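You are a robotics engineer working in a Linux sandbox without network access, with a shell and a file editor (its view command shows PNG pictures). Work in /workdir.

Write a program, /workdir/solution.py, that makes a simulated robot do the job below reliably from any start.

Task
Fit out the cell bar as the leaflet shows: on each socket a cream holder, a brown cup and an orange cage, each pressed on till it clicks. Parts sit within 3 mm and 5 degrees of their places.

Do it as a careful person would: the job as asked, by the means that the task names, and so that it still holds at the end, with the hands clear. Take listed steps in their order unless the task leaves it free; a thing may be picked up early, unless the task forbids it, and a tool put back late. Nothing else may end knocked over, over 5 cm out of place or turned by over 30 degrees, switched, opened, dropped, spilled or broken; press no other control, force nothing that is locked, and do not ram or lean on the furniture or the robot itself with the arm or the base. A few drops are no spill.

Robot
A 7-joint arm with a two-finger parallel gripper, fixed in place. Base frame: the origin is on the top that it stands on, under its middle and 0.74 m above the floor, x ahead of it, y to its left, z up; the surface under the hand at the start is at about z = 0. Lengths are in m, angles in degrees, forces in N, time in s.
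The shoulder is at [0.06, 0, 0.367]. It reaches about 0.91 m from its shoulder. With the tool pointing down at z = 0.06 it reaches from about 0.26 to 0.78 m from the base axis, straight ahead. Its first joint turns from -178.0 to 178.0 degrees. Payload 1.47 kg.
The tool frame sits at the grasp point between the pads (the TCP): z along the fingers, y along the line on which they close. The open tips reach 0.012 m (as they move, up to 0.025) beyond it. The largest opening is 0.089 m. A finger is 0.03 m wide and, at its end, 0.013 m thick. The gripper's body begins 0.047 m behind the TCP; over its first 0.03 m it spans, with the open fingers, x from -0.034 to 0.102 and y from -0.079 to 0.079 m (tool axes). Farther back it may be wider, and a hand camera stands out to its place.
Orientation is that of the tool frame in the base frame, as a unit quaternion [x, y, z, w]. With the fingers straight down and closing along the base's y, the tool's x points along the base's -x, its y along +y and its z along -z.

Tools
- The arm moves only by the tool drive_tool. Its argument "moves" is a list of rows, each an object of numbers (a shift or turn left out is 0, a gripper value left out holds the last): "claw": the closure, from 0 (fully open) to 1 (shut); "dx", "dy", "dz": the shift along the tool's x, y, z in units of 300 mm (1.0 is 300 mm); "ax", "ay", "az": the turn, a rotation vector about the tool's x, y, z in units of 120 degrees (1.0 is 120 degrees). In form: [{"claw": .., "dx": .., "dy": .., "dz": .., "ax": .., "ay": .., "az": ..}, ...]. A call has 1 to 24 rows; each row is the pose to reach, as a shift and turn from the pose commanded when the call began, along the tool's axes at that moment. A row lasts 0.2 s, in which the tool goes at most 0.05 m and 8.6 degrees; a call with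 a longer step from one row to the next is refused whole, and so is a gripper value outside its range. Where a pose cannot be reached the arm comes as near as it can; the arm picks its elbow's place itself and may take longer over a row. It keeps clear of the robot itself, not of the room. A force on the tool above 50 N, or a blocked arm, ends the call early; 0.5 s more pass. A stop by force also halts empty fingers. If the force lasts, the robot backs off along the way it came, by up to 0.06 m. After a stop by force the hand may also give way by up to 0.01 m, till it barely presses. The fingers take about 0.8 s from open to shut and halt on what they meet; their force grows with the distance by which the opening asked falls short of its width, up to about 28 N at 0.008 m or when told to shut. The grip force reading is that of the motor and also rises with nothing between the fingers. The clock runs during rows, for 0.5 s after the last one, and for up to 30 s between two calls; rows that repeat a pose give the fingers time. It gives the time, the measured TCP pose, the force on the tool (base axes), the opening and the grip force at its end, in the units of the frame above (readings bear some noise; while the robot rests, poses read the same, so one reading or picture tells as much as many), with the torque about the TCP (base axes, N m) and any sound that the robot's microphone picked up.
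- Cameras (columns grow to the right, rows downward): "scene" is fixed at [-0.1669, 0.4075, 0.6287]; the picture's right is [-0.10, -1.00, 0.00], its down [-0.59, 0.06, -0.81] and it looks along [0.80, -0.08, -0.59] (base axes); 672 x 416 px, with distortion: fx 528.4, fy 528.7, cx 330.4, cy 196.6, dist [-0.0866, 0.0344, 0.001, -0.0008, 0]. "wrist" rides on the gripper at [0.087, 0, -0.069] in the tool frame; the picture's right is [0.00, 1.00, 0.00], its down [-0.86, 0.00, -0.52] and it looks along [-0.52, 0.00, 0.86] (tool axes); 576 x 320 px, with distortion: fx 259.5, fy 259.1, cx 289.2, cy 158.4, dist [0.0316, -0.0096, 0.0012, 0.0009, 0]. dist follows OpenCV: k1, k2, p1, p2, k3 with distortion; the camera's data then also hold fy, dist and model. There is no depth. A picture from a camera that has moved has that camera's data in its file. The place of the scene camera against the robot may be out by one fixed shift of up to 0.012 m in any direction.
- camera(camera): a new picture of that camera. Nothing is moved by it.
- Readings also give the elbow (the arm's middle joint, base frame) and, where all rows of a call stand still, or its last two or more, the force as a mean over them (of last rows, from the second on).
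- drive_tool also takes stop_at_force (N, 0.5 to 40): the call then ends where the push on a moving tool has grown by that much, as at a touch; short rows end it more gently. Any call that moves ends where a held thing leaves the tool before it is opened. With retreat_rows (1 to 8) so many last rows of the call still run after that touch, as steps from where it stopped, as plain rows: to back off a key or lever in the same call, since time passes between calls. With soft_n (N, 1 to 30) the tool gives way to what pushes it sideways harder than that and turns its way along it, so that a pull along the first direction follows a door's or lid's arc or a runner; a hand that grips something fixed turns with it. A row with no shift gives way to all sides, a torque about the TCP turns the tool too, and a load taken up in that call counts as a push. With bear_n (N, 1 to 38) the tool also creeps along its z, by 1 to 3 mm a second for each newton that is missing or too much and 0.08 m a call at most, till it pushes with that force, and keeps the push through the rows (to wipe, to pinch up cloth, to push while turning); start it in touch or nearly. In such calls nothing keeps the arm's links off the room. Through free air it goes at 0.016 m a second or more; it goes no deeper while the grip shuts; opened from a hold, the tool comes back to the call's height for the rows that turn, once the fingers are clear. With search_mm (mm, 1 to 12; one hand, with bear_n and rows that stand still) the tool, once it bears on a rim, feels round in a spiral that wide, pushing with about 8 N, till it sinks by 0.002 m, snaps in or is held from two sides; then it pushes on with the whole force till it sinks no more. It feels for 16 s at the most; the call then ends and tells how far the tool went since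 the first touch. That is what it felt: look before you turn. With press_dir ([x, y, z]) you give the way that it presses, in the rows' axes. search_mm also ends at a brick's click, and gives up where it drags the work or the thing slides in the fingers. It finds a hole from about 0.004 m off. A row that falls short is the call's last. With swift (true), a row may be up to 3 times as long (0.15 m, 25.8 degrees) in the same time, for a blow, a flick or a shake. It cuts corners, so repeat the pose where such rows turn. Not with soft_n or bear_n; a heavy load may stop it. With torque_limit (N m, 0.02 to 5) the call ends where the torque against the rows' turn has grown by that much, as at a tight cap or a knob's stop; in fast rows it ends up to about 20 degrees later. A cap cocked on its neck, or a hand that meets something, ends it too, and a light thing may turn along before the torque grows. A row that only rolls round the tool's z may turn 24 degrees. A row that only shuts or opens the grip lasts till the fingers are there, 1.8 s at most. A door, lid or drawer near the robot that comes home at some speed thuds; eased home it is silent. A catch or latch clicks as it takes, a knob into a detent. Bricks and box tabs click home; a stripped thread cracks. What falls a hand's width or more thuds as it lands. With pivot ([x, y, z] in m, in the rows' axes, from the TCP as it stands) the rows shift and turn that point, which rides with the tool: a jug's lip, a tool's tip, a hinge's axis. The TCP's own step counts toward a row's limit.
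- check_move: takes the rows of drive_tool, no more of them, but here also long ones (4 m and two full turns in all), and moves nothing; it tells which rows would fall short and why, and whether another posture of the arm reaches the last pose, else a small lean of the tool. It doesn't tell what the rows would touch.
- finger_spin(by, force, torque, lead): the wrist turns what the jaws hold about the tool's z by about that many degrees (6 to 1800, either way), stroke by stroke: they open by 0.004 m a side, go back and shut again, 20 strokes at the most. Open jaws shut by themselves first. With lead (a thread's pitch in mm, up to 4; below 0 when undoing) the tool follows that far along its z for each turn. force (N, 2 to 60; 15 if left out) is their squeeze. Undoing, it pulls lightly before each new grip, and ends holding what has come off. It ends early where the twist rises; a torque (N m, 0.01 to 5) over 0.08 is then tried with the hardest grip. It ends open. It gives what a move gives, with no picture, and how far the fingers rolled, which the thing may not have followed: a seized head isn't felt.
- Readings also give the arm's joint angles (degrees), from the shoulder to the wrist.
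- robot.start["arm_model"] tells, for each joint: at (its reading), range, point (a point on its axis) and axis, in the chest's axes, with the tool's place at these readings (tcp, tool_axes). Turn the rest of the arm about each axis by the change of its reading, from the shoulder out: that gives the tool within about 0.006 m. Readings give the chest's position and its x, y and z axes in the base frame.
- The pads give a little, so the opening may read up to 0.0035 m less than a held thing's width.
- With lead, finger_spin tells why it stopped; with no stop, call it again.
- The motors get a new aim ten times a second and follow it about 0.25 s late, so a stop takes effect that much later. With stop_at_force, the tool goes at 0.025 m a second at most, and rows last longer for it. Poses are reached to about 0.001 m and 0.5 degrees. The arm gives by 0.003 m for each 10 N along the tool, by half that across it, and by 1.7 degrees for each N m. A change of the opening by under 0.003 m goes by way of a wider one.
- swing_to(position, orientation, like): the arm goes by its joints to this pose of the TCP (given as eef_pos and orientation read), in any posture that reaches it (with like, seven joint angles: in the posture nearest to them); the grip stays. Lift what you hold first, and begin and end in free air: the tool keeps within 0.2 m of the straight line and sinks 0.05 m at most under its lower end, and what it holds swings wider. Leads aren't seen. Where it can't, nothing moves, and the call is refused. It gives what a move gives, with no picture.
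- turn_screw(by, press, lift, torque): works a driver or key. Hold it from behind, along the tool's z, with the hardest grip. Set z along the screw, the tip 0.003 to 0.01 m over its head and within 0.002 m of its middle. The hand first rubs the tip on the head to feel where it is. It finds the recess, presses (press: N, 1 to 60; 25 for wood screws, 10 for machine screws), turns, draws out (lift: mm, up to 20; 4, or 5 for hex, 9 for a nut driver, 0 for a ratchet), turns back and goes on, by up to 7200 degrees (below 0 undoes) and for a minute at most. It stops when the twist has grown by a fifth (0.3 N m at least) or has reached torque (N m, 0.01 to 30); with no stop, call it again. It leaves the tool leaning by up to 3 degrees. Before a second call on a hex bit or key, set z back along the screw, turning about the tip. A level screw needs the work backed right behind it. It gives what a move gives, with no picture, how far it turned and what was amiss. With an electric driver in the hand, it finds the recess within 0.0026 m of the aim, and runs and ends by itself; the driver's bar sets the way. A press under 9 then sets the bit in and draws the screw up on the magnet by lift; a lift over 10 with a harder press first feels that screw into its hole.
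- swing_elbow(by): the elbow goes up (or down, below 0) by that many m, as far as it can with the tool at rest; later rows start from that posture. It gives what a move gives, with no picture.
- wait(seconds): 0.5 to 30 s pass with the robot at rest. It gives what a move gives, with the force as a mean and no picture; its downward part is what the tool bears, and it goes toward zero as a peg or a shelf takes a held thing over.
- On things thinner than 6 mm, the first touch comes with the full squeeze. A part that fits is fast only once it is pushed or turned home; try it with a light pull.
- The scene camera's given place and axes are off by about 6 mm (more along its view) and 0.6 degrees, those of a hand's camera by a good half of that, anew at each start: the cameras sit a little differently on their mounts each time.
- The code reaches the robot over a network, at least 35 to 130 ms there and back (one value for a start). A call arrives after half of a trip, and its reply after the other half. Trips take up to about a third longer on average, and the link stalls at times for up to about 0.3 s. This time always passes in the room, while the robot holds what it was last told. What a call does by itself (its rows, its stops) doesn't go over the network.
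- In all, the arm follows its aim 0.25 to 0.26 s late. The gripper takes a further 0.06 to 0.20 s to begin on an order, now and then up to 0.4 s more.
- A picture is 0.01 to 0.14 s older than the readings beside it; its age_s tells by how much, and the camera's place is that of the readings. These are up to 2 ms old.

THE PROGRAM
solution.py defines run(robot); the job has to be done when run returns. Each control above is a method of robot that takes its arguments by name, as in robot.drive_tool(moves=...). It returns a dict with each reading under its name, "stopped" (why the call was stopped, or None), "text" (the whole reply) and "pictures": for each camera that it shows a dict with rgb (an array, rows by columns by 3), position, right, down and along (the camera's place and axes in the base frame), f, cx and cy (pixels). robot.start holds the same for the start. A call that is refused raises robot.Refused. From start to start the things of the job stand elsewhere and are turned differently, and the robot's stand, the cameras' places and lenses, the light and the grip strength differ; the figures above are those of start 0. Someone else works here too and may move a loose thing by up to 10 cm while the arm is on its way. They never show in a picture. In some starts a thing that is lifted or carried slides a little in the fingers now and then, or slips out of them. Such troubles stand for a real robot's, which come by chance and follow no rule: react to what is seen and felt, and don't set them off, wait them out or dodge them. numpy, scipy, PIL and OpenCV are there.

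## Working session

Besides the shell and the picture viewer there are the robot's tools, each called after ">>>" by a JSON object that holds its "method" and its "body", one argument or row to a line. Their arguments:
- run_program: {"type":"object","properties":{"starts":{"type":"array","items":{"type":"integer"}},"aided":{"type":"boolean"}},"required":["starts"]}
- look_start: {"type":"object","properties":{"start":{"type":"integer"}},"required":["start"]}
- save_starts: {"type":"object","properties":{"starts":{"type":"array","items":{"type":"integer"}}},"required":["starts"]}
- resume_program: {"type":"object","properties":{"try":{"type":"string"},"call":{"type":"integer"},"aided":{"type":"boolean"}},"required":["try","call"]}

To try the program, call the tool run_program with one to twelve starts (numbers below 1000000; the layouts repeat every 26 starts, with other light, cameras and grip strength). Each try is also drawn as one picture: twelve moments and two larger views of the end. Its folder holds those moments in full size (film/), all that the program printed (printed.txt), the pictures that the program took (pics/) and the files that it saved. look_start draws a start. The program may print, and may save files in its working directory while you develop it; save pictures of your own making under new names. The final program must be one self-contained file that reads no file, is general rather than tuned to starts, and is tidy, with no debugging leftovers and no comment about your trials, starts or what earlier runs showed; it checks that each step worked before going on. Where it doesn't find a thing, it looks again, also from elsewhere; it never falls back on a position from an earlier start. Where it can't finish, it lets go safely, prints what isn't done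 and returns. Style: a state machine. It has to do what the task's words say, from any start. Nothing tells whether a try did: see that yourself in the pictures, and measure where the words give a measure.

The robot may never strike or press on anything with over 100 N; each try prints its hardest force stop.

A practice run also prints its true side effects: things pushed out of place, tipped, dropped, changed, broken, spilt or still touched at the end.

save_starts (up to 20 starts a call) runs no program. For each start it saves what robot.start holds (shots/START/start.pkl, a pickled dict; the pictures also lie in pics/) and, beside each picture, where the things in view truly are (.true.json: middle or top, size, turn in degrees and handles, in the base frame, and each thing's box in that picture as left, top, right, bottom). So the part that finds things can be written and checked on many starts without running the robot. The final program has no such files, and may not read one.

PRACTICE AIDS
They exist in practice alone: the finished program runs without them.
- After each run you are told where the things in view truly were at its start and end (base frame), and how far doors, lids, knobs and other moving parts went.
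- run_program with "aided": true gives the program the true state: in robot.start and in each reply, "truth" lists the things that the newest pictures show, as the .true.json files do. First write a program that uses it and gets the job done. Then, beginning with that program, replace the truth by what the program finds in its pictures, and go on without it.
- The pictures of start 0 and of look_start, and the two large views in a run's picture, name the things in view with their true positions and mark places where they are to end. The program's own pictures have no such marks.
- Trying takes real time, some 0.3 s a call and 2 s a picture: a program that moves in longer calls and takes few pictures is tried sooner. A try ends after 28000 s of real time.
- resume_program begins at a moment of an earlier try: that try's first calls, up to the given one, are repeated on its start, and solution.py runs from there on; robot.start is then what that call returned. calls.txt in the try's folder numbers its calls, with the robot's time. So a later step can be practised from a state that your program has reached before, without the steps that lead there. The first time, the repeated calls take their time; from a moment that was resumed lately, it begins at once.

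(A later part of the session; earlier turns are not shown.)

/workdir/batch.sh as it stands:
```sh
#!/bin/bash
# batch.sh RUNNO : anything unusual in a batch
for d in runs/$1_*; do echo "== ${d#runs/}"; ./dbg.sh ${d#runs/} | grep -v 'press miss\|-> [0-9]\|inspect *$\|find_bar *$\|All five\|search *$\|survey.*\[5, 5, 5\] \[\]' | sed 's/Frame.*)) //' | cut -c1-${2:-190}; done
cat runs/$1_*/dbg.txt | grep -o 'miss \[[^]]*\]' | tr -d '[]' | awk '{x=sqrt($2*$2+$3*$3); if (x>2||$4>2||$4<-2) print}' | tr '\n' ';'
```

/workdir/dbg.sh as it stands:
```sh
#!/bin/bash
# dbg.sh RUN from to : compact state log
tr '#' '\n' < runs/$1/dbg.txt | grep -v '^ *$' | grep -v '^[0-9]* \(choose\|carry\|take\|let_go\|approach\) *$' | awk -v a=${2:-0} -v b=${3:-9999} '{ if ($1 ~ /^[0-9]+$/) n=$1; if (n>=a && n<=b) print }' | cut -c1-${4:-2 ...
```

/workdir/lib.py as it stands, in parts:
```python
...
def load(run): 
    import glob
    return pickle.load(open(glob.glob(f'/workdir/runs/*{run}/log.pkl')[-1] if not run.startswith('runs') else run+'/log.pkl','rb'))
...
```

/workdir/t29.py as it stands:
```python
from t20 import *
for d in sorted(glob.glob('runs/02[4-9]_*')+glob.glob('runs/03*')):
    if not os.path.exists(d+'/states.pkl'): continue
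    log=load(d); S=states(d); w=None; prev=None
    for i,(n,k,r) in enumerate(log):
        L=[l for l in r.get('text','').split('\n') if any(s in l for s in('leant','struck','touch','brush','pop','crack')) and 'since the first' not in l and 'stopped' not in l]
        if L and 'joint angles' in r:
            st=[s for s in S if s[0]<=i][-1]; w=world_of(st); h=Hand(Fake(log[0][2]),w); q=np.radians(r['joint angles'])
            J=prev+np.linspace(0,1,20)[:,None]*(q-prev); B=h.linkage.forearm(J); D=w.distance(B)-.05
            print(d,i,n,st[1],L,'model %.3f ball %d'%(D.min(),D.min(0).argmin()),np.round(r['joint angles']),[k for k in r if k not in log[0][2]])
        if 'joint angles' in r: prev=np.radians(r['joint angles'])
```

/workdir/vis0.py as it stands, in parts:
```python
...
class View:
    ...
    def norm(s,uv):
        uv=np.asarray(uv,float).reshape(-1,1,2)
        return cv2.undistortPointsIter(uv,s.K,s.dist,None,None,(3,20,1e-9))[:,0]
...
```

>>> {"method": "run_program", "body": {
  "starts": [74,75,76,77,78,79,80,81,82,83,84,85]
}}

```text
start 74: the program ran to its end; ended at 468 s after 253 calls; force stops 0; side effects: none; picture: runs/037_start74/film.png
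truly, at the start (base frame, m): cup holder middle [0.604, 0.036, 0.008], turned -18.0 degrees; cell cup middle [0.651, 0.052, 0.008], turned -2.0 degrees; queen cage middle [0.387, -0.172, 0.034], turned -154.0 degrees; cup holder middle [0.528, -0.17, 0.008], turned 31.0 degrees; cell cup middle [0.553, -0.257, 0.008], turned 99.0 degrees; queen cage middle [0.37, 0.049, 0.034], turned 75.0 degrees; cup holder middle [0.677, -0.119, 0.008], turned -39.0 degrees; cell cup middle [0.326, -0.001, 0.008], turned -162.0 degrees; queen cage middle [0.434, 0.012, 0.034], turned 61.0 degrees; cup holder middle [0.251, -0.169, 0.008], turned -123.0 degrees; cell cup middle [0.676, -0.021, 0.008], turned -172.0 degrees; queen cage middle [0.535, 0.005, 0.034], turned 157.0 degrees; cup holder middle [0.52, 0.06, 0.008], turned -175.0 degrees; cell cup middle [0.445, 0.053, 0.008], turned -63.0 degrees; queen cage middle [0.449, -0.196, 0.034], turned -167.0 degrees; cell bar leaflet middle [0.516, -0.413, 0.133], turned -177.0 degrees
truly, at the end (base frame, m): queen cage middle [0.49, -0.075, 0.065], turned -145.0 degrees; queen cage middle [0.44, -0.075, 0.065], turned 55.0 degrees; queen cage middle [0.54, -0.075, 0.065], turned 42.0 degrees; queen cage middle [0.34, -0.075, 0.065], turned 136.0 degrees; queen cage middle [0.39, -0.075, 0.065], turned -167.0 degrees; cell bar leaflet middle [0.516, -0.413, 0.133], turned -177.0 degrees
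All five holders, cups and cages are on.
real 549 s cpu 40 s

start 75: the program ran to its end; ended at 531 s after 278 calls; force stops 0; side effects: none; picture: runs/037_start75/film.png
truly, at the start (base frame, m): cup holder middle [0.609, -0.066, 0.008], turned 20.0 degrees; cell cup middle [0.366, -0.04, 0.008], turned -81.0 degrees; queen cage middle [0.612, 0.136, 0.034], turned -110.0 degrees; cup holder middle [0.424, 0.12, 0.008], turned -56.0 degrees; cell cup middle [0.544, 0.158, 0.008], turned -174.0 degrees; queen cage middle [0.321, -0.029, 0.034], turned 92.0 degrees; cup holder middle [0.419, -0.062, 0.008], turned -95.0 degrees; cell cup middle [0.402, 0.172, 0.008], turned 173.0 degrees; queen cage middle [0.461, -0.143, 0.034], turned 115.0 degrees; cup holder middle [0.292, 0.101, 0.008], turned 63.0 degrees; cell cup middle [0.485, 0.134, 0.008], turned 133.0 degrees; queen cage middle [0.278, -0.135, 0.034], turned -39.0 degrees; cup holder middle [0.354, 0.148, 0.008], turned -78.0 degrees; cell cup middle [0.325, -0.072, 0.008], turned -60.0 degrees; queen cage middle [0.393, -0.106, 0.034], turned -75.0 degrees
truly, at the end (base frame, m): queen cage middle [0.29, 0.025, 0.065], turned 111.0 degrees; queen cage middle [0.44, 0.025, 0.065], turned 132.0 degrees; queen cage middle [0.34, 0.025, 0.065], turned 125.0 degrees; queen cage middle [0.49, 0.025, 0.065], turned 1.0 degrees; queen cage middle [0.39, 0.025, 0.065], turned -55.0 degrees; cell bar leaflet middle [0.432, -0.317, 0.133], turned -171.0 degrees
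TAKE: the fingers closed to 0.0 mm, but not on a loose cup
All five holders, cups and cages are on.
real 610 s cpu 49 s

start 76: the program ran to its end; ended at 456 s after 252 calls; force stops 0; side effects: none; picture: runs/037_start76/film.png
truly, at the start (base frame, m): cup holder middle [0.42, -0.011, 0.008], turned 80.0 degrees; cell cup middle [0.495, -0.008, 0.008], turned -60.0 degrees; queen cage middle [0.6, 0.179, 0.034], turned 169.0 degrees; cup holder middle [0.287, 0.171, 0.008], turned 177.0 degrees; cell cup middle [0.453, 0.139, 0.008], turned 14.0 degrees; queen cage middle [0.305, -0.083, 0.034], turned -80.0 degrees; cup holder middle [0.43, 0.223, 0.008], turned -9.0 degrees; cell cup middle [0.436, -0.083, 0.008], turned -17.0 degrees; queen cage middle [0.326, 0.125, 0.034], turned 37.0 degrees; cup holder middle [0.344, -0.014, 0.008], turned -136.0 degrees; cell cup middle [0.408, 0.141, 0.008], turned 33.0 degrees; queen cage middle [0.199, 0.134, 0.034], turned 150.0 degrees; cup holder middle [0.485, 0.188, 0.008], turned 66.0 degrees; cell cup middle [0.202, -0.035, 0.008], turned 123.0 degrees; queen cage middle [0.333, 0.195, 0.034], turned -8.0 degrees
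truly, at the end (base frame, m): queen cage middle [0.34, 0.075, 0.065], turned 170.0 degrees; queen cage middle [0.49, 0.075, 0.065], turned -50.0 degrees; queen cage middle [0.39, 0.075, 0.065], turned 106.0 degrees; queen cage middle [0.54, 0.075, 0.065], turned 120.0 degrees; queen cage middle [0.44, 0.075, 0.065], turned -28.0 degrees; cell bar leaflet middle [0.446, -0.247, 0.133], turned 173.0 degrees
All five holders, cups and cages are on.
real 561 s cpu 41 s

start 77: the program ran to its end; ended at 471 s after 264 calls; force stops 0; side effects: none; picture: runs/037_start77/film.png
truly, at the start (base frame, m): cup holder middle [0.354, -0.028, 0.008], turned -6.0 degrees; cell cup middle [0.274, -0.106, 0.008], turned -10.0 degrees; queen cage middle [0.64, 0.077, 0.034], turned -172.0 degrees; cup holder middle [0.395, -0.126, 0.008], turned -64.0 degrees; cell cup middle [0.542, -0.114, 0.008], turned 177.0 degrees; queen cage middle [0.249, -0.147, 0.034], turned -81.0 degrees; cup holder middle [0.575, 0.161, 0.008], turned 151.0 degrees; cell cup middle [0.315, 0.208, 0.008], turned 94.0 degrees; queen cage middle [0.39, -0.076, 0.034], turned -83.0 degrees; cup holder middle [0.493, 0.129, 0.008], turned -173.0 degrees; cell cup middle [0.341, -0.1, 0.008], turned 90.0 degrees; queen cage middle [0.573, -0.058, 0.034], turned 63.0 degrees; cup holder middle [0.27, 0.157, 0.008], turned 42.0 degrees; cell cup middle [0.418, 0.159, 0.008], turned 39.0 degrees; queen cage middle [0.403, 0.114, 0.034], turned 140.0 degrees; cell bar leaflet middle [0.55, -0.288, 0.133], turned -170.0 degrees
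truly, at the end (base frame, m): queen cage middle [0.44, 0.025, 0.065], turned -162.0 degrees; queen cage middle [0.54, 0.025, 0.065], turned -38.0 degrees; queen cage middle [0.39, 0.025, 0.065], turned -44.0 degrees; queen cage middle [0.34, 0.025, 0.065], turned 74.0 degrees; queen cage middle [0.49, 0.025, 0.065], turned 130.0 degrees; cell bar leaflet middle [0.55, -0.288, 0.133], turned -170.0 degrees
All five holders, cups and cages are on.
real 577 s cpu 42 s

start 78: the program ran to its end; ended at 459 s after 260 calls; force stops 0; side effects: none; picture: runs/037_start78/film.png
truly, at the start (base frame, m): cup holder middle [0.545, 0.38, 0.008], turned -24.0 degrees; cell cup middle [0.585, 0.393, 0.008], turned 147.0 degrees; queen cage middle [0.468, 0.134, 0.034], turned 178.0 degrees; cup holder middle [0.549, 0.428, 0.008], turned -23.0 degrees; cell cup middle [0.586, 0.333, 0.008], turned -85.0 degrees; queen cage middle [0.639, 0.41, 0.034], turned 154.0 degrees; cup holder middle [0.708, 0.154, 0.008], turned 67.0 degrees; cell cup middle [0.37, 0.38, 0.008], turned -106.0 degrees; queen cage middle [0.709, 0.233, 0.034], turned -163.0 degrees; cup holder middle [0.412, 0.351, 0.008], turned 153.0 degrees; cell cup middle [0.337, 0.17, 0.008], turned 132.0 degrees; queen cage middle [0.402, 0.225, 0.034], turned -94.0 degrees; cup holder middle [0.31, 0.398, 0.008], turned -125.0 degrees; cell cup middle [0.468, 0.358, 0.008], turned 25.0 degrees; queen cage middle [0.38, 0.141, 0.034], turned -126.0 degrees; wedge block middle [-0.13, 0.305, 0.025], turned 180.0 degrees
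truly, at the end (base frame, m): queen cage middle [0.49, 0.275, 0.065], turned -174.0 degrees; queen cage middle [0.54, 0.275, 0.065], turned 154.0 degrees; queen cage middle [0.44, 0.275, 0.065], turned -124.0 degrees; queen cage middle [0.59, 0.275, 0.065], turned -44.0 degrees; queen cage middle [0.39, 0.275, 0.065], turned -106.0 degrees; cell bar leaflet middle [0.573, -0.059, 0.133], turned -172.0 degrees
All five holders, cups and cages are on.
real 530 s cpu 40 s

start 79: the program ran to its end; ended at 481 s after 255 calls; force stops 0; side effects: none; picture: runs/037_start79/film.png
truly, at the start (base frame, m): cup holder middle [0.727, 0.408, 0.008], turned -29.0 degrees; cell cup middle [0.504, 0.346, 0.008], turned -90.0 degrees; queen cage middle [0.575, 0.421, 0.034], turned -47.0 degrees; cup holder middle [0.712, 0.223, 0.008], turned -45.0 degrees; cell cup middle [0.694, 0.358, 0.008], turned -71.0 degrees; queen cage middle [0.477, 0.176, 0.034], turned -67.0 degrees; cup holder middle [0.536, 0.195, 0.008], turned 75.0 degrees; cell cup middle [0.552, 0.362, 0.008], turned 153.0 degrees; queen cage middle [0.776, 0.253, 0.034], turned 101.0 degrees; cup holder middle [0.625, 0.203, 0.008], turned -37.0 degrees; cell cup middle [0.514, 0.379, 0.008], turned 39.0 degrees; queen cage middle [0.347, 0.165, 0.034], turned 172.0 degrees; cup holder middle [0.31, 0.397, 0.008], turned -84.0 degrees; cell cup middle [0.418, 0.39, 0.008], turned 80.0 degrees; queen cage middle [0.358, 0.409, 0.034], turned -47.0 degrees; cell bar leaflet middle [0.401, -0.032, 0.133], turned -166.0 degrees
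truly, at the end (base frame, m): queen cage middle [0.49, 0.275, 0.065], turned -48.0 degrees; queen cage middle [0.54, 0.275, 0.065], turned -56.0 degrees; queen cage middle [0.59, 0.275, 0.065], turned 61.0 degrees; queen cage middle [0.44, 0.275, 0.065], turned -169.0 degrees; queen cage middle [0.39, 0.275, 0.065], turned -57.0 degrees; cell bar leaflet middle [0.401, -0.032, 0.133], turned -166.0 degrees
All five holders, cups and cages are on.
real 553 s cpu 41 s

start 80: the program ran to its end; ended at 502 s after 260 calls; force stops 0; side effects: none; picture: runs/037_start80/film.png
truly, at the start (base frame, m): cup holder middle [0.4, -0.165, 0.008], turned 106.0 degrees; cell cup middle [0.542, -0.171, 0.008], turned 106.0 degrees; queen cage middle [0.566, 0.072, 0.034], turned 57.0 degrees; cup holder middle [0.544, -0.11, 0.008], turned -92.0 degrees; cell cup middle [0.461, 0.071, 0.008], turned 21.0 degrees; queen cage middle [0.383, -0.078, 0.034], turned 127.0 degrees; cup holder middle [0.274, 0.097, 0.008], turned 162.0 degrees; cell cup middle [0.27, 0.049, 0.008], turned 110.0 degrees; queen cage middle [0.458, -0.168, 0.034], turned 171.0 degrees; cup holder middle [0.352, -0.166, 0.008], turned -96.0 degrees; cell cup middle [0.322, -0.091, 0.008], turned -133.0 degrees; queen cage middle [0.388, 0.068, 0.034], turned 132.0 degrees; cup holder middle [0.332, 0.102, 0.008], turned 99.0 degrees; cell cup middle [0.193, 0.11, 0.008], turned -166.0 degrees; queen cage middle [0.29, -0.188, 0.034], turned 171.0 degrees; cell bar leaflet middle [0.411, -0.333, 0.133], turned -180.0 degrees
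truly, at the end (base frame, m): queen cage middle [0.24, -0.025, 0.065], turned -24.0 degrees; queen cage middle [0.44, -0.025, 0.065], turned 148.0 degrees; queen cage middle [0.39, -0.025, 0.065], turned -170.0 degrees; queen cage middle [0.34, -0.025, 0.065], turned 112.0 degrees; queen cage middle [0.29, -0.025, 0.065], turned -159.0 degrees; cell bar leaflet middle [0.411, -0.333, 0.133], turned -180.0 degrees
All five holders, cups and cages are on.
real 582 s cpu 53 s

start 81: the program ran to its end; ended at 457 s after 251 calls; force stops 0; side effects: none; picture: runs/037_start81/film.png
truly, at the start (base frame, m): cup holder middle [0.38, -0.66, 0.008], turned -177.0 degrees; cell cup middle [0.135, -0.462, 0.008], turned -3.0 degrees; queen cage middle [0.097, -0.665, 0.034], turned -62.0 degrees; cup holder middle [0.335, -0.625, 0.008], turned -132.0 degrees; cell cup middle [0.239, -0.186, 0.008], turned -106.0 degrees; queen cage middle [0.317, -0.359, 0.034], turned 66.0 degrees; cup holder middle [0.347, -0.539, 0.008], turned -141.0 degrees; cell cup middle [0.263, -0.711, 0.008], turned 151.0 degrees; queen cage middle [0.201, -0.211, 0.034], turned -93.0 degrees; cup holder middle [0.36, -0.49, 0.008], turned -154.0 degrees; cell cup middle [0.098, -0.489, 0.008], turned -171.0 degrees; queen cage middle [0.071, -0.403, 0.034], turned 80.0 degrees; cup holder middle [0.095, -0.194, 0.008], turned 89.0 degrees; cell cup middle [0.31, -0.434, 0.008], turned -139.0 degrees; queen cage middle [0.389, -0.348, 0.034], turned -32.0 degrees
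truly, at the end (base frame, m): queen cage middle [0.225, -0.44, 0.065], turned -43.0 degrees; queen cage middle [0.225, -0.39, 0.065], turned 75.0 degrees; queen cage middle [0.225, -0.54, 0.065], turned -114.0 degrees; queen cage middle [0.225, -0.34, 0.065], turned 100.0 degrees; queen cage middle [0.225, -0.49, 0.065], turned -53.0 degrees; cell bar leaflet middle [-0.103, -0.406, 0.133], turned 89.0 degrees
All five holders, cups and cages are on.
real 539 s cpu 43 s

start 82: the program ran to its end; ended at 855 s after 481 calls; force stops 0; side effects: none; picture: runs/037_start82/film.png
truly, at the start (base frame, m): cup holder middle [0.734, 0.254, 0.008], turned 170.0 degrees; cell cup middle [0.681, 0.326, 0.008], turned 153.0 degrees; queen cage middle [0.649, 0.369, 0.034], turned -97.0 degrees; cup holder middle [0.323, 0.211, 0.008], turned 130.0 degrees; cell cup middle [0.578, 0.113, 0.008], turned -76.0 degrees; queen cage middle [0.249, 0.183, 0.034], turned 63.0 degrees; cup holder middle [0.66, 0.162, 0.008], turned 159.0 degrees; cell cup middle [0.603, 0.349, 0.008], turned 171.0 degrees; queen cage middle [0.43, 0.186, 0.034], turned -122.0 degrees; cup holder middle [0.428, 0.36, 0.008], turned -105.0 degrees; cell cup middle [0.446, 0.109, 0.008], turned 80.0 degrees; queen cage middle [0.518, 0.19, 0.034], turned 94.0 degrees; cup holder middle [0.319, 0.365, 0.008], turned 5.0 degrees; cell cup middle [0.474, 0.204, 0.008], turned 75.0 degrees; queen cage middle [0.566, 0.182, 0.034], turned 162.0 degrees; cell bar leaflet middle [0.552, -0.064, 0.133], turned -171.0 degrees
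truly, at the end (base frame, m): queen cage middle [0.39, 0.275, 0.065], turned -86.0 degrees; queen cage middle [0.59, 0.275, 0.065], turned 37.0 degrees; queen cage middle [0.49, 0.275, 0.065], turned -112.0 degrees; queen cage middle [0.54, 0.275, 0.065], turned 104.0 degrees; queen cage middle [0.44, 0.275, 0.065], turned -177.0 degrees; cell bar leaflet middle [0.552, -0.064, 0.133], turned -171.0 degrees
CARRY: a swing was stopped: the held thing left the tool; the commanded pose is now the measured one
TAKE: the way up was stopped: stopped in row 6: the held thing left the tool; the commanded pose is now the measured one
All five holders, cups and cages are on.
real 879 s cpu 66 s

start 83: the program ran to its end; ended at 536 s after 279 calls; force stops 0; side effects: none; picture: runs/037_start83/film.png
truly, at the start (base frame, m): cup holder middle [0.253, 0.145, 0.008], turned 28.0 degrees; cell cup middle [0.566, 0.137, 0.008], turned 17.0 degrees; queen cage middle [0.167, -0.045, 0.034], turned 30.0 degrees; cup holder middle [0.447, -0.06, 0.008], turned -159.0 degrees; cell cup middle [0.527, 0.199, 0.008], turned -176.0 degrees; queen cage middle [0.374, 0.001, 0.034], turned 87.0 degrees; cup holder middle [0.441, 0.157, 0.008], turned -178.0 degrees; cell cup middle [0.617, -0.003, 0.008], turned 119.0 degrees; queen cage middle [0.307, -0.026, 0.034], turned -47.0 degrees; cup holder middle [0.48, -0.002, 0.008], turned -146.0 degrees; cell cup middle [0.551, 0.003, 0.008], turned 103.0 degrees; queen cage middle [0.174, 0.016, 0.034], turned 78.0 degrees; cup holder middle [0.449, 0.208, 0.008], turned 68.0 degrees; cell cup middle [0.38, 0.142, 0.008], turned -152.0 degrees; queen cage middle [0.307, 0.143, 0.034], turned -80.0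 degrees; cell bar leaflet middle [0.392, -0.248, 0.133], turned 170.0 degrees
truly, at the end (base frame, m): queen cage middle [0.49, 0.075, 0.065], turned 40.0 degrees; queen cage middle [0.29, 0.075, 0.065], turned 116.0 degrees; queen cage middle [0.39, 0.075, 0.065], turned -28.0 degrees; queen cage middle [0.44, 0.075, 0.065], turned 87.0 degrees; queen cage middle [0.34, 0.075, 0.065], turned -99.0 degrees; cell bar leaflet middle [0.392, -0.248, 0.133], turned 170.0 degrees
TAKE: the fingers closed to 0.0 mm, but not on a loose holder
All five holders, cups and cages are on.
real 647 s cpu 54 s

start 84: the program ran to its end; ended at 456 s after 249 calls; force stops 0; side effects: none; picture: runs/037_start84/film.png
truly, at the start (base frame, m): cup holder middle [0.504, 0.123, 0.008], turned 72.0 degrees; cell cup middle [0.447, 0.296, 0.008], turned -104.0 degrees; queen cage middle [0.702, 0.346, 0.034], turned 158.0 degrees; cup holder middle [0.202, 0.215, 0.008], turned -87.0 degrees; cell cup middle [0.364, 0.353, 0.008], turned -167.0 degrees; queen cage middle [0.713, 0.186, 0.034], turned -140.0 degrees; cup holder middle [0.378, 0.173, 0.008], turned 165.0 degrees; cell cup middle [0.687, 0.089, 0.008], turned -109.0 degrees; queen cage middle [0.501, 0.344, 0.034], turned -142.0 degrees; cup holder middle [0.614, 0.361, 0.008], turned 91.0 degrees; cell cup middle [0.671, 0.202, 0.008], turned 177.0 degrees; queen cage middle [0.365, 0.119, 0.034], turned 157.0 degrees; cup holder middle [0.676, 0.294, 0.008], turned 35.0 degrees; cell cup middle [0.304, 0.115, 0.008], turned -20.0 degrees; queen cage middle [0.422, 0.34, 0.034], turned -54.0 degrees
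truly, at the end (base frame, m): queen cage middle [0.54, 0.225, 0.065], turned 158.0 degrees; queen cage middle [0.39, 0.225, 0.065], turned -70.0 degrees; queen cage middle [0.34, 0.225, 0.065], turned -141.0 degrees; queen cage middle [0.49, 0.225, 0.065], turned 177.0 degrees; queen cage middle [0.44, 0.225, 0.065], turned -64.0 degrees; cell bar leaflet middle [0.504, -0.113, 0.133], turned -179.0 degrees
All five holders, cups and cages are on.
real 532 s cpu 39 s

start 85: the program ran to its end; ended at 520 s after 285 calls; force stops 0; side effects: none; picture: runs/037_start85/film.png
truly, at the start (base frame, m): cup holder middle [0.629, 0.089, 0.008], turned -30.0 degrees; cell cup middle [0.431, -0.054, 0.008], turned -35.0 degrees; queen cage middle [0.445, 0.17, 0.034], turned -166.0 degrees; cup holder middle [0.595, 0.215, 0.008], turned -54.0 degrees; cell cup middle [0.669, 0.092, 0.008], turned -100.0 degrees; queen cage middle [0.372, -0.01, 0.034], turned -177.0 degrees; cup holder middle [0.477, 0.228, 0.008], turned -175.0 degrees; cell cup middle [0.589, 0.169, 0.008], turned 86.0 degrees; queen cage middle [0.473, -0.028, 0.034], turned -122.0 degrees; cup holder middle [0.175, 0.252, 0.008], turned 149.0 degrees; cell cup middle [0.304, 0.205, 0.008], turned -118.0 degrees; queen cage middle [0.565, -0.079, 0.034], turned -105.0 degrees; cup holder middle [0.535, 0.154, 0.008], turned -173.0 degrees; cell cup middle [0.16, 0.036, 0.008], turned 10.0 degrees; queen cage middle [0.358, -0.063, 0.034], turned 159.0 degrees
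truly, at the end (base frame, m): queen cage middle [0.39, 0.075, 0.065], turned -176.0 degrees; queen cage middle [0.44, 0.075, 0.065], turned -166.0 degrees; queen cage middle [0.34, 0.075, 0.065], turned -112.0 degrees; queen cage middle [0.29, 0.075, 0.065], turned -165.0 degrees; queen cage middle [0.49, 0.075, 0.065], turned 178.0 degrees; cell bar leaflet middle [0.442, -0.266, 0.133], turned -166.0 degrees
TAKE: the fingers closed to 0.2 mm, but not on a loose cup
All five holders, cups and cages are on.
real 618 s cpu 48 s
```

```bash
cd /workdir; cp -r src src_v5; ./batch.sh 037 170 | cut -c1-170; echo; python t29.py | grep '/037'; python - <<'E'
import glob,pickle,numpy as np
for d in sorted(glob.glob('/workdir/runs/037*')):
    log=pickle.load(open(d+'/log.pkl','rb'))
    F=max(np.linalg.norm(r['force']) for n,k,r in log if 'force' in r)
    sn=sum('snap' in str(r.get('heard')) for n,k,r in log)
    print(d[-7:],'maxF %.1f'%F,'snaps',sn,'stops',[str(r['stopped'])[:40] for n,k,r in log if r.get('stopped')][:5],'heard',{str(r.get('heard')) for n,k,r in log}-{'None'})
E
```

```text
== 037_start74
== 037_start75
132 take TAKE: the fingers closed to 0.0 mm, but not on a loose cup
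137 recover  
140 inspect +cup(0.538,0.121,0.007 up?) -cup(0.486,0.134,0.007 up?) 
145 study +cup(0.540,0.121,0.007 up) -cup(0.538,0.121,0.007 up?) 
== 037_start76
== 037_start77
3 survey [ 0.0038  0.0001 -0.009  -0.0008 -0.0024 -0.0007] [5, 4, 5] [] 
50 approach +cup(0.315,0.207,0.007 up?) 
100 study +cup(0.315,0.209,0.007 up) -cup(0.315,0.207,0.007 up?) 
== 037_start78
== 037_start79
== 037_start80
== 037_start81
== 037_start82
57 carry CARRY: a swing was stopped: the held thing left the tool; the commanded pose is now the measured one
58 recover  
60 inspect +holder(0.537,0.217,0.009 ly-76?) 
65 study +holder(0.536,0.217,0.009 ly-171) -holder(0.537,0.217,0.009 ly-76?) 
  cage(0.518,0.191,0.034 up) -> None tilt 0/0 x 0.000 cost 0.1  
111 put_down 
  holder(0.536,0.217,0.009 ly-171) -> None tilt 0/0 x 0.000 cost 4.0  
126 put_down 
132 study +holder(0.449,0.385,0.008 up) -holder(0.450,0.385,0.009 ly-150?) 
150 put_down 
157 study +holder(0.461,0.379,0.009 ly64) -holder(0.450,0.386,0.008 up?) 
  holder(0.461,0.379,0.009 ly64) -> None tilt 0/66 x -0.011 cost 0.7  
175 put_down 
182 study +holder(0.445,0.393,0.008 up) -holder(0.450,0.386,0.008 up?) 
259 take TAKE: the way up was stopped: stopped in row 6: the held thing left the tool; the commanded pose is now the measured one
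264 recover  
267 inspect +cup(0.439,0.218,0.006 ly127?) 
272 study +cup(0.439,0.217,0.006 ly128) -cup(0.439,0.218,0.006 ly127?) 
  cup(0.439,0.217,0.006 ly128) -> None tilt 0/0 x 0.000 cost 9.3  
305 put_down 
309 study +cup(0.390,0.052,0.006 ly-98?) -cup(0.409,0.105,0.006 ly115?) 
318 study +cup(0.390,0.053,0.006 ly-96) -cup(0.390,0.052,0.006 ly-98?) 
  cup(0.390,0.053,0.006 ly-96) -> None tilt 0/0 x 0.000 cost 0.1  
335 put_down 
342 study +cup(0.401,0.086,0.006 ly-41) -cup(0.400,0.086,0.006 ly-40?) 
  cup(0.401,0.086,0.006 ly-41) -> None tilt -4/66 x -0.011 cost 5.3  
360 put_down 
367 study +cup(0.219,0.319,0.007 up) -cup(0.220,0.315,0.007 up?) 
398 study +cage(0.510,0.135,0.034 up) -cage(0.510,0.135,0.034 up?) 
== 037_start83
67 take TAKE: the fingers closed to 0.0 mm, but not on a loose holder
72 recover  
75 inspect +holder(0.497,-0.052,0.008 up?) -holder(0.479,-0.002,0.008 up?) 
80 study +holder(0.497,-0.052,0.008 up) -holder(0.497,-0.052,0.008 up?) 
== 037_start84
== 037_start85
132 take TAKE: the fingers closed to 0.2 mm, but not on a loose cup
137 recover  
140 inspect +cup(0.555,0.234,0.006 ly30?) -cup(0.590,0.169,0.007 up?) 
145 study +cup(0.555,0.235,0.007 up) -cup(0.555,0.234,0.006 ly30?) 
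miss -0.1 -0.  -2.2;

start74 maxF 12.1 snaps 15 stops ['stopped in row 14: it sank and bears aga', 'stopped in row 16: it sank and bears aga', 'stopped in row 15: it sank and bears aga', 'stopped in row 21: it sank and bears aga', 'stopped in row 19: it sank and bears aga'] heard {'snap'}
start75 maxF 12.3 snaps 15 stops ['stopped in row 18: it sank and bears aga', 'stopped in row 16: it sank and bears aga', 'stopped in row 20: it sank and bears aga', 'stopped in row 17: it sank and bears aga', 'stopped in row 18: it sank and bears aga'] heard {'snap'}
start76 maxF 11.3 snaps 15 stops ['stopped in row 23: it sank and bears aga', 'stopped in row 15: it sank and bears aga', 'stopped in row 20: it sank and bears aga', 'stopped in row 17: it sank and bears aga', 'stopped in row 15: it sank and bears aga'] heard {'snap'}
start77 maxF 11.6 snaps 15 stops ['stopped in row 19: it sank and bears aga', 'stopped in row 17: it sank and bears aga', 'stopped in row 15: it sank and bears aga', 'stopped in row 14: it sank and bears aga', 'stopped in row 22: it sank and bears aga'] heard {'snap'}
start78 maxF 12.4 snaps 15 stops ['stopped in row 14: it sank and bears aga', 'stopped in row 18: it sank and bears aga', 'stopped in row 20: it sank and bears aga', 'stopped in row 16: it sank and bears aga', 'stopped in row 19: it sank and bears aga'] heard {'snap'}
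start79 maxF 12.7 snaps 15 stops ['stopped in row 20: it sank and bears aga', 'stopped in row 19: it sank and bears aga', 'stopped in row 15: it sank and bears aga', 'stopped in row 15: it sank and bears aga', 'stopped in row 19: it sank and bears aga'] heard {'snap'}
start80 maxF 12.7 snaps 15 stops ['stopped in row 17: it sank and bears aga', 'stopped in row 18: it sank and bears aga', 'stopped in row 18: it sank and bears aga', 'stopped in row 15: it sank and bears aga', 'stopped in row 17: it sank and bears aga'] heard {'snap'}
start81 maxF 12.9 snaps 15 stops ['stopped in row 15: it sank and bears aga', 'stopped in row 14: it sank and bears aga', 'stopped in row 21: it sank and bears aga', 'stopped in row 14: it sank and bears aga', 'stopped in row 17: it sank and bears aga'] heard {'snap'}
start82 maxF 11.9 snaps 15 stops ['stopped in row 18: it sank and bears aga', 'stopped in row 17: it sank and bears aga', 'the held thing left the tool; the comman', 'stopped in row 1: the held thing left th', 'stopped in row 20: it sank and bears aga'] heard {'snap'}
start83 maxF 12.7 snaps 15 stops ['stopped in row 14: it sank and bears aga', 'stopped in row 15: it sank and bears aga', 'stopped in row 18: it sank and bears aga', 'stopped in row 15: it sank and bears aga', 'stopped in row 13: it sank and bears aga'] heard {'snap'}
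start84 maxF 11.9 snaps 15 stops ['stopped in row 16: it sank and bears aga', 'stopped in row 21: it sank and bears aga', 'stopped in row 16: it sank and bears aga', 'stopped in row 19: it sank and bears aga', 'stopped in row 18: it sank and bears aga'] heard {'snap'}
start85 maxF 11.8 snaps 15 stops ['stopped in row 18: it sank and bears aga', 'stopped in row 20: it sank and bears aga', 'stopped in row 19: it sank and bears aga', 'stopped in row 20: it sank and bears aga', 'stopped in row 15: it sank and bears aga'] heard {'snap'}
```

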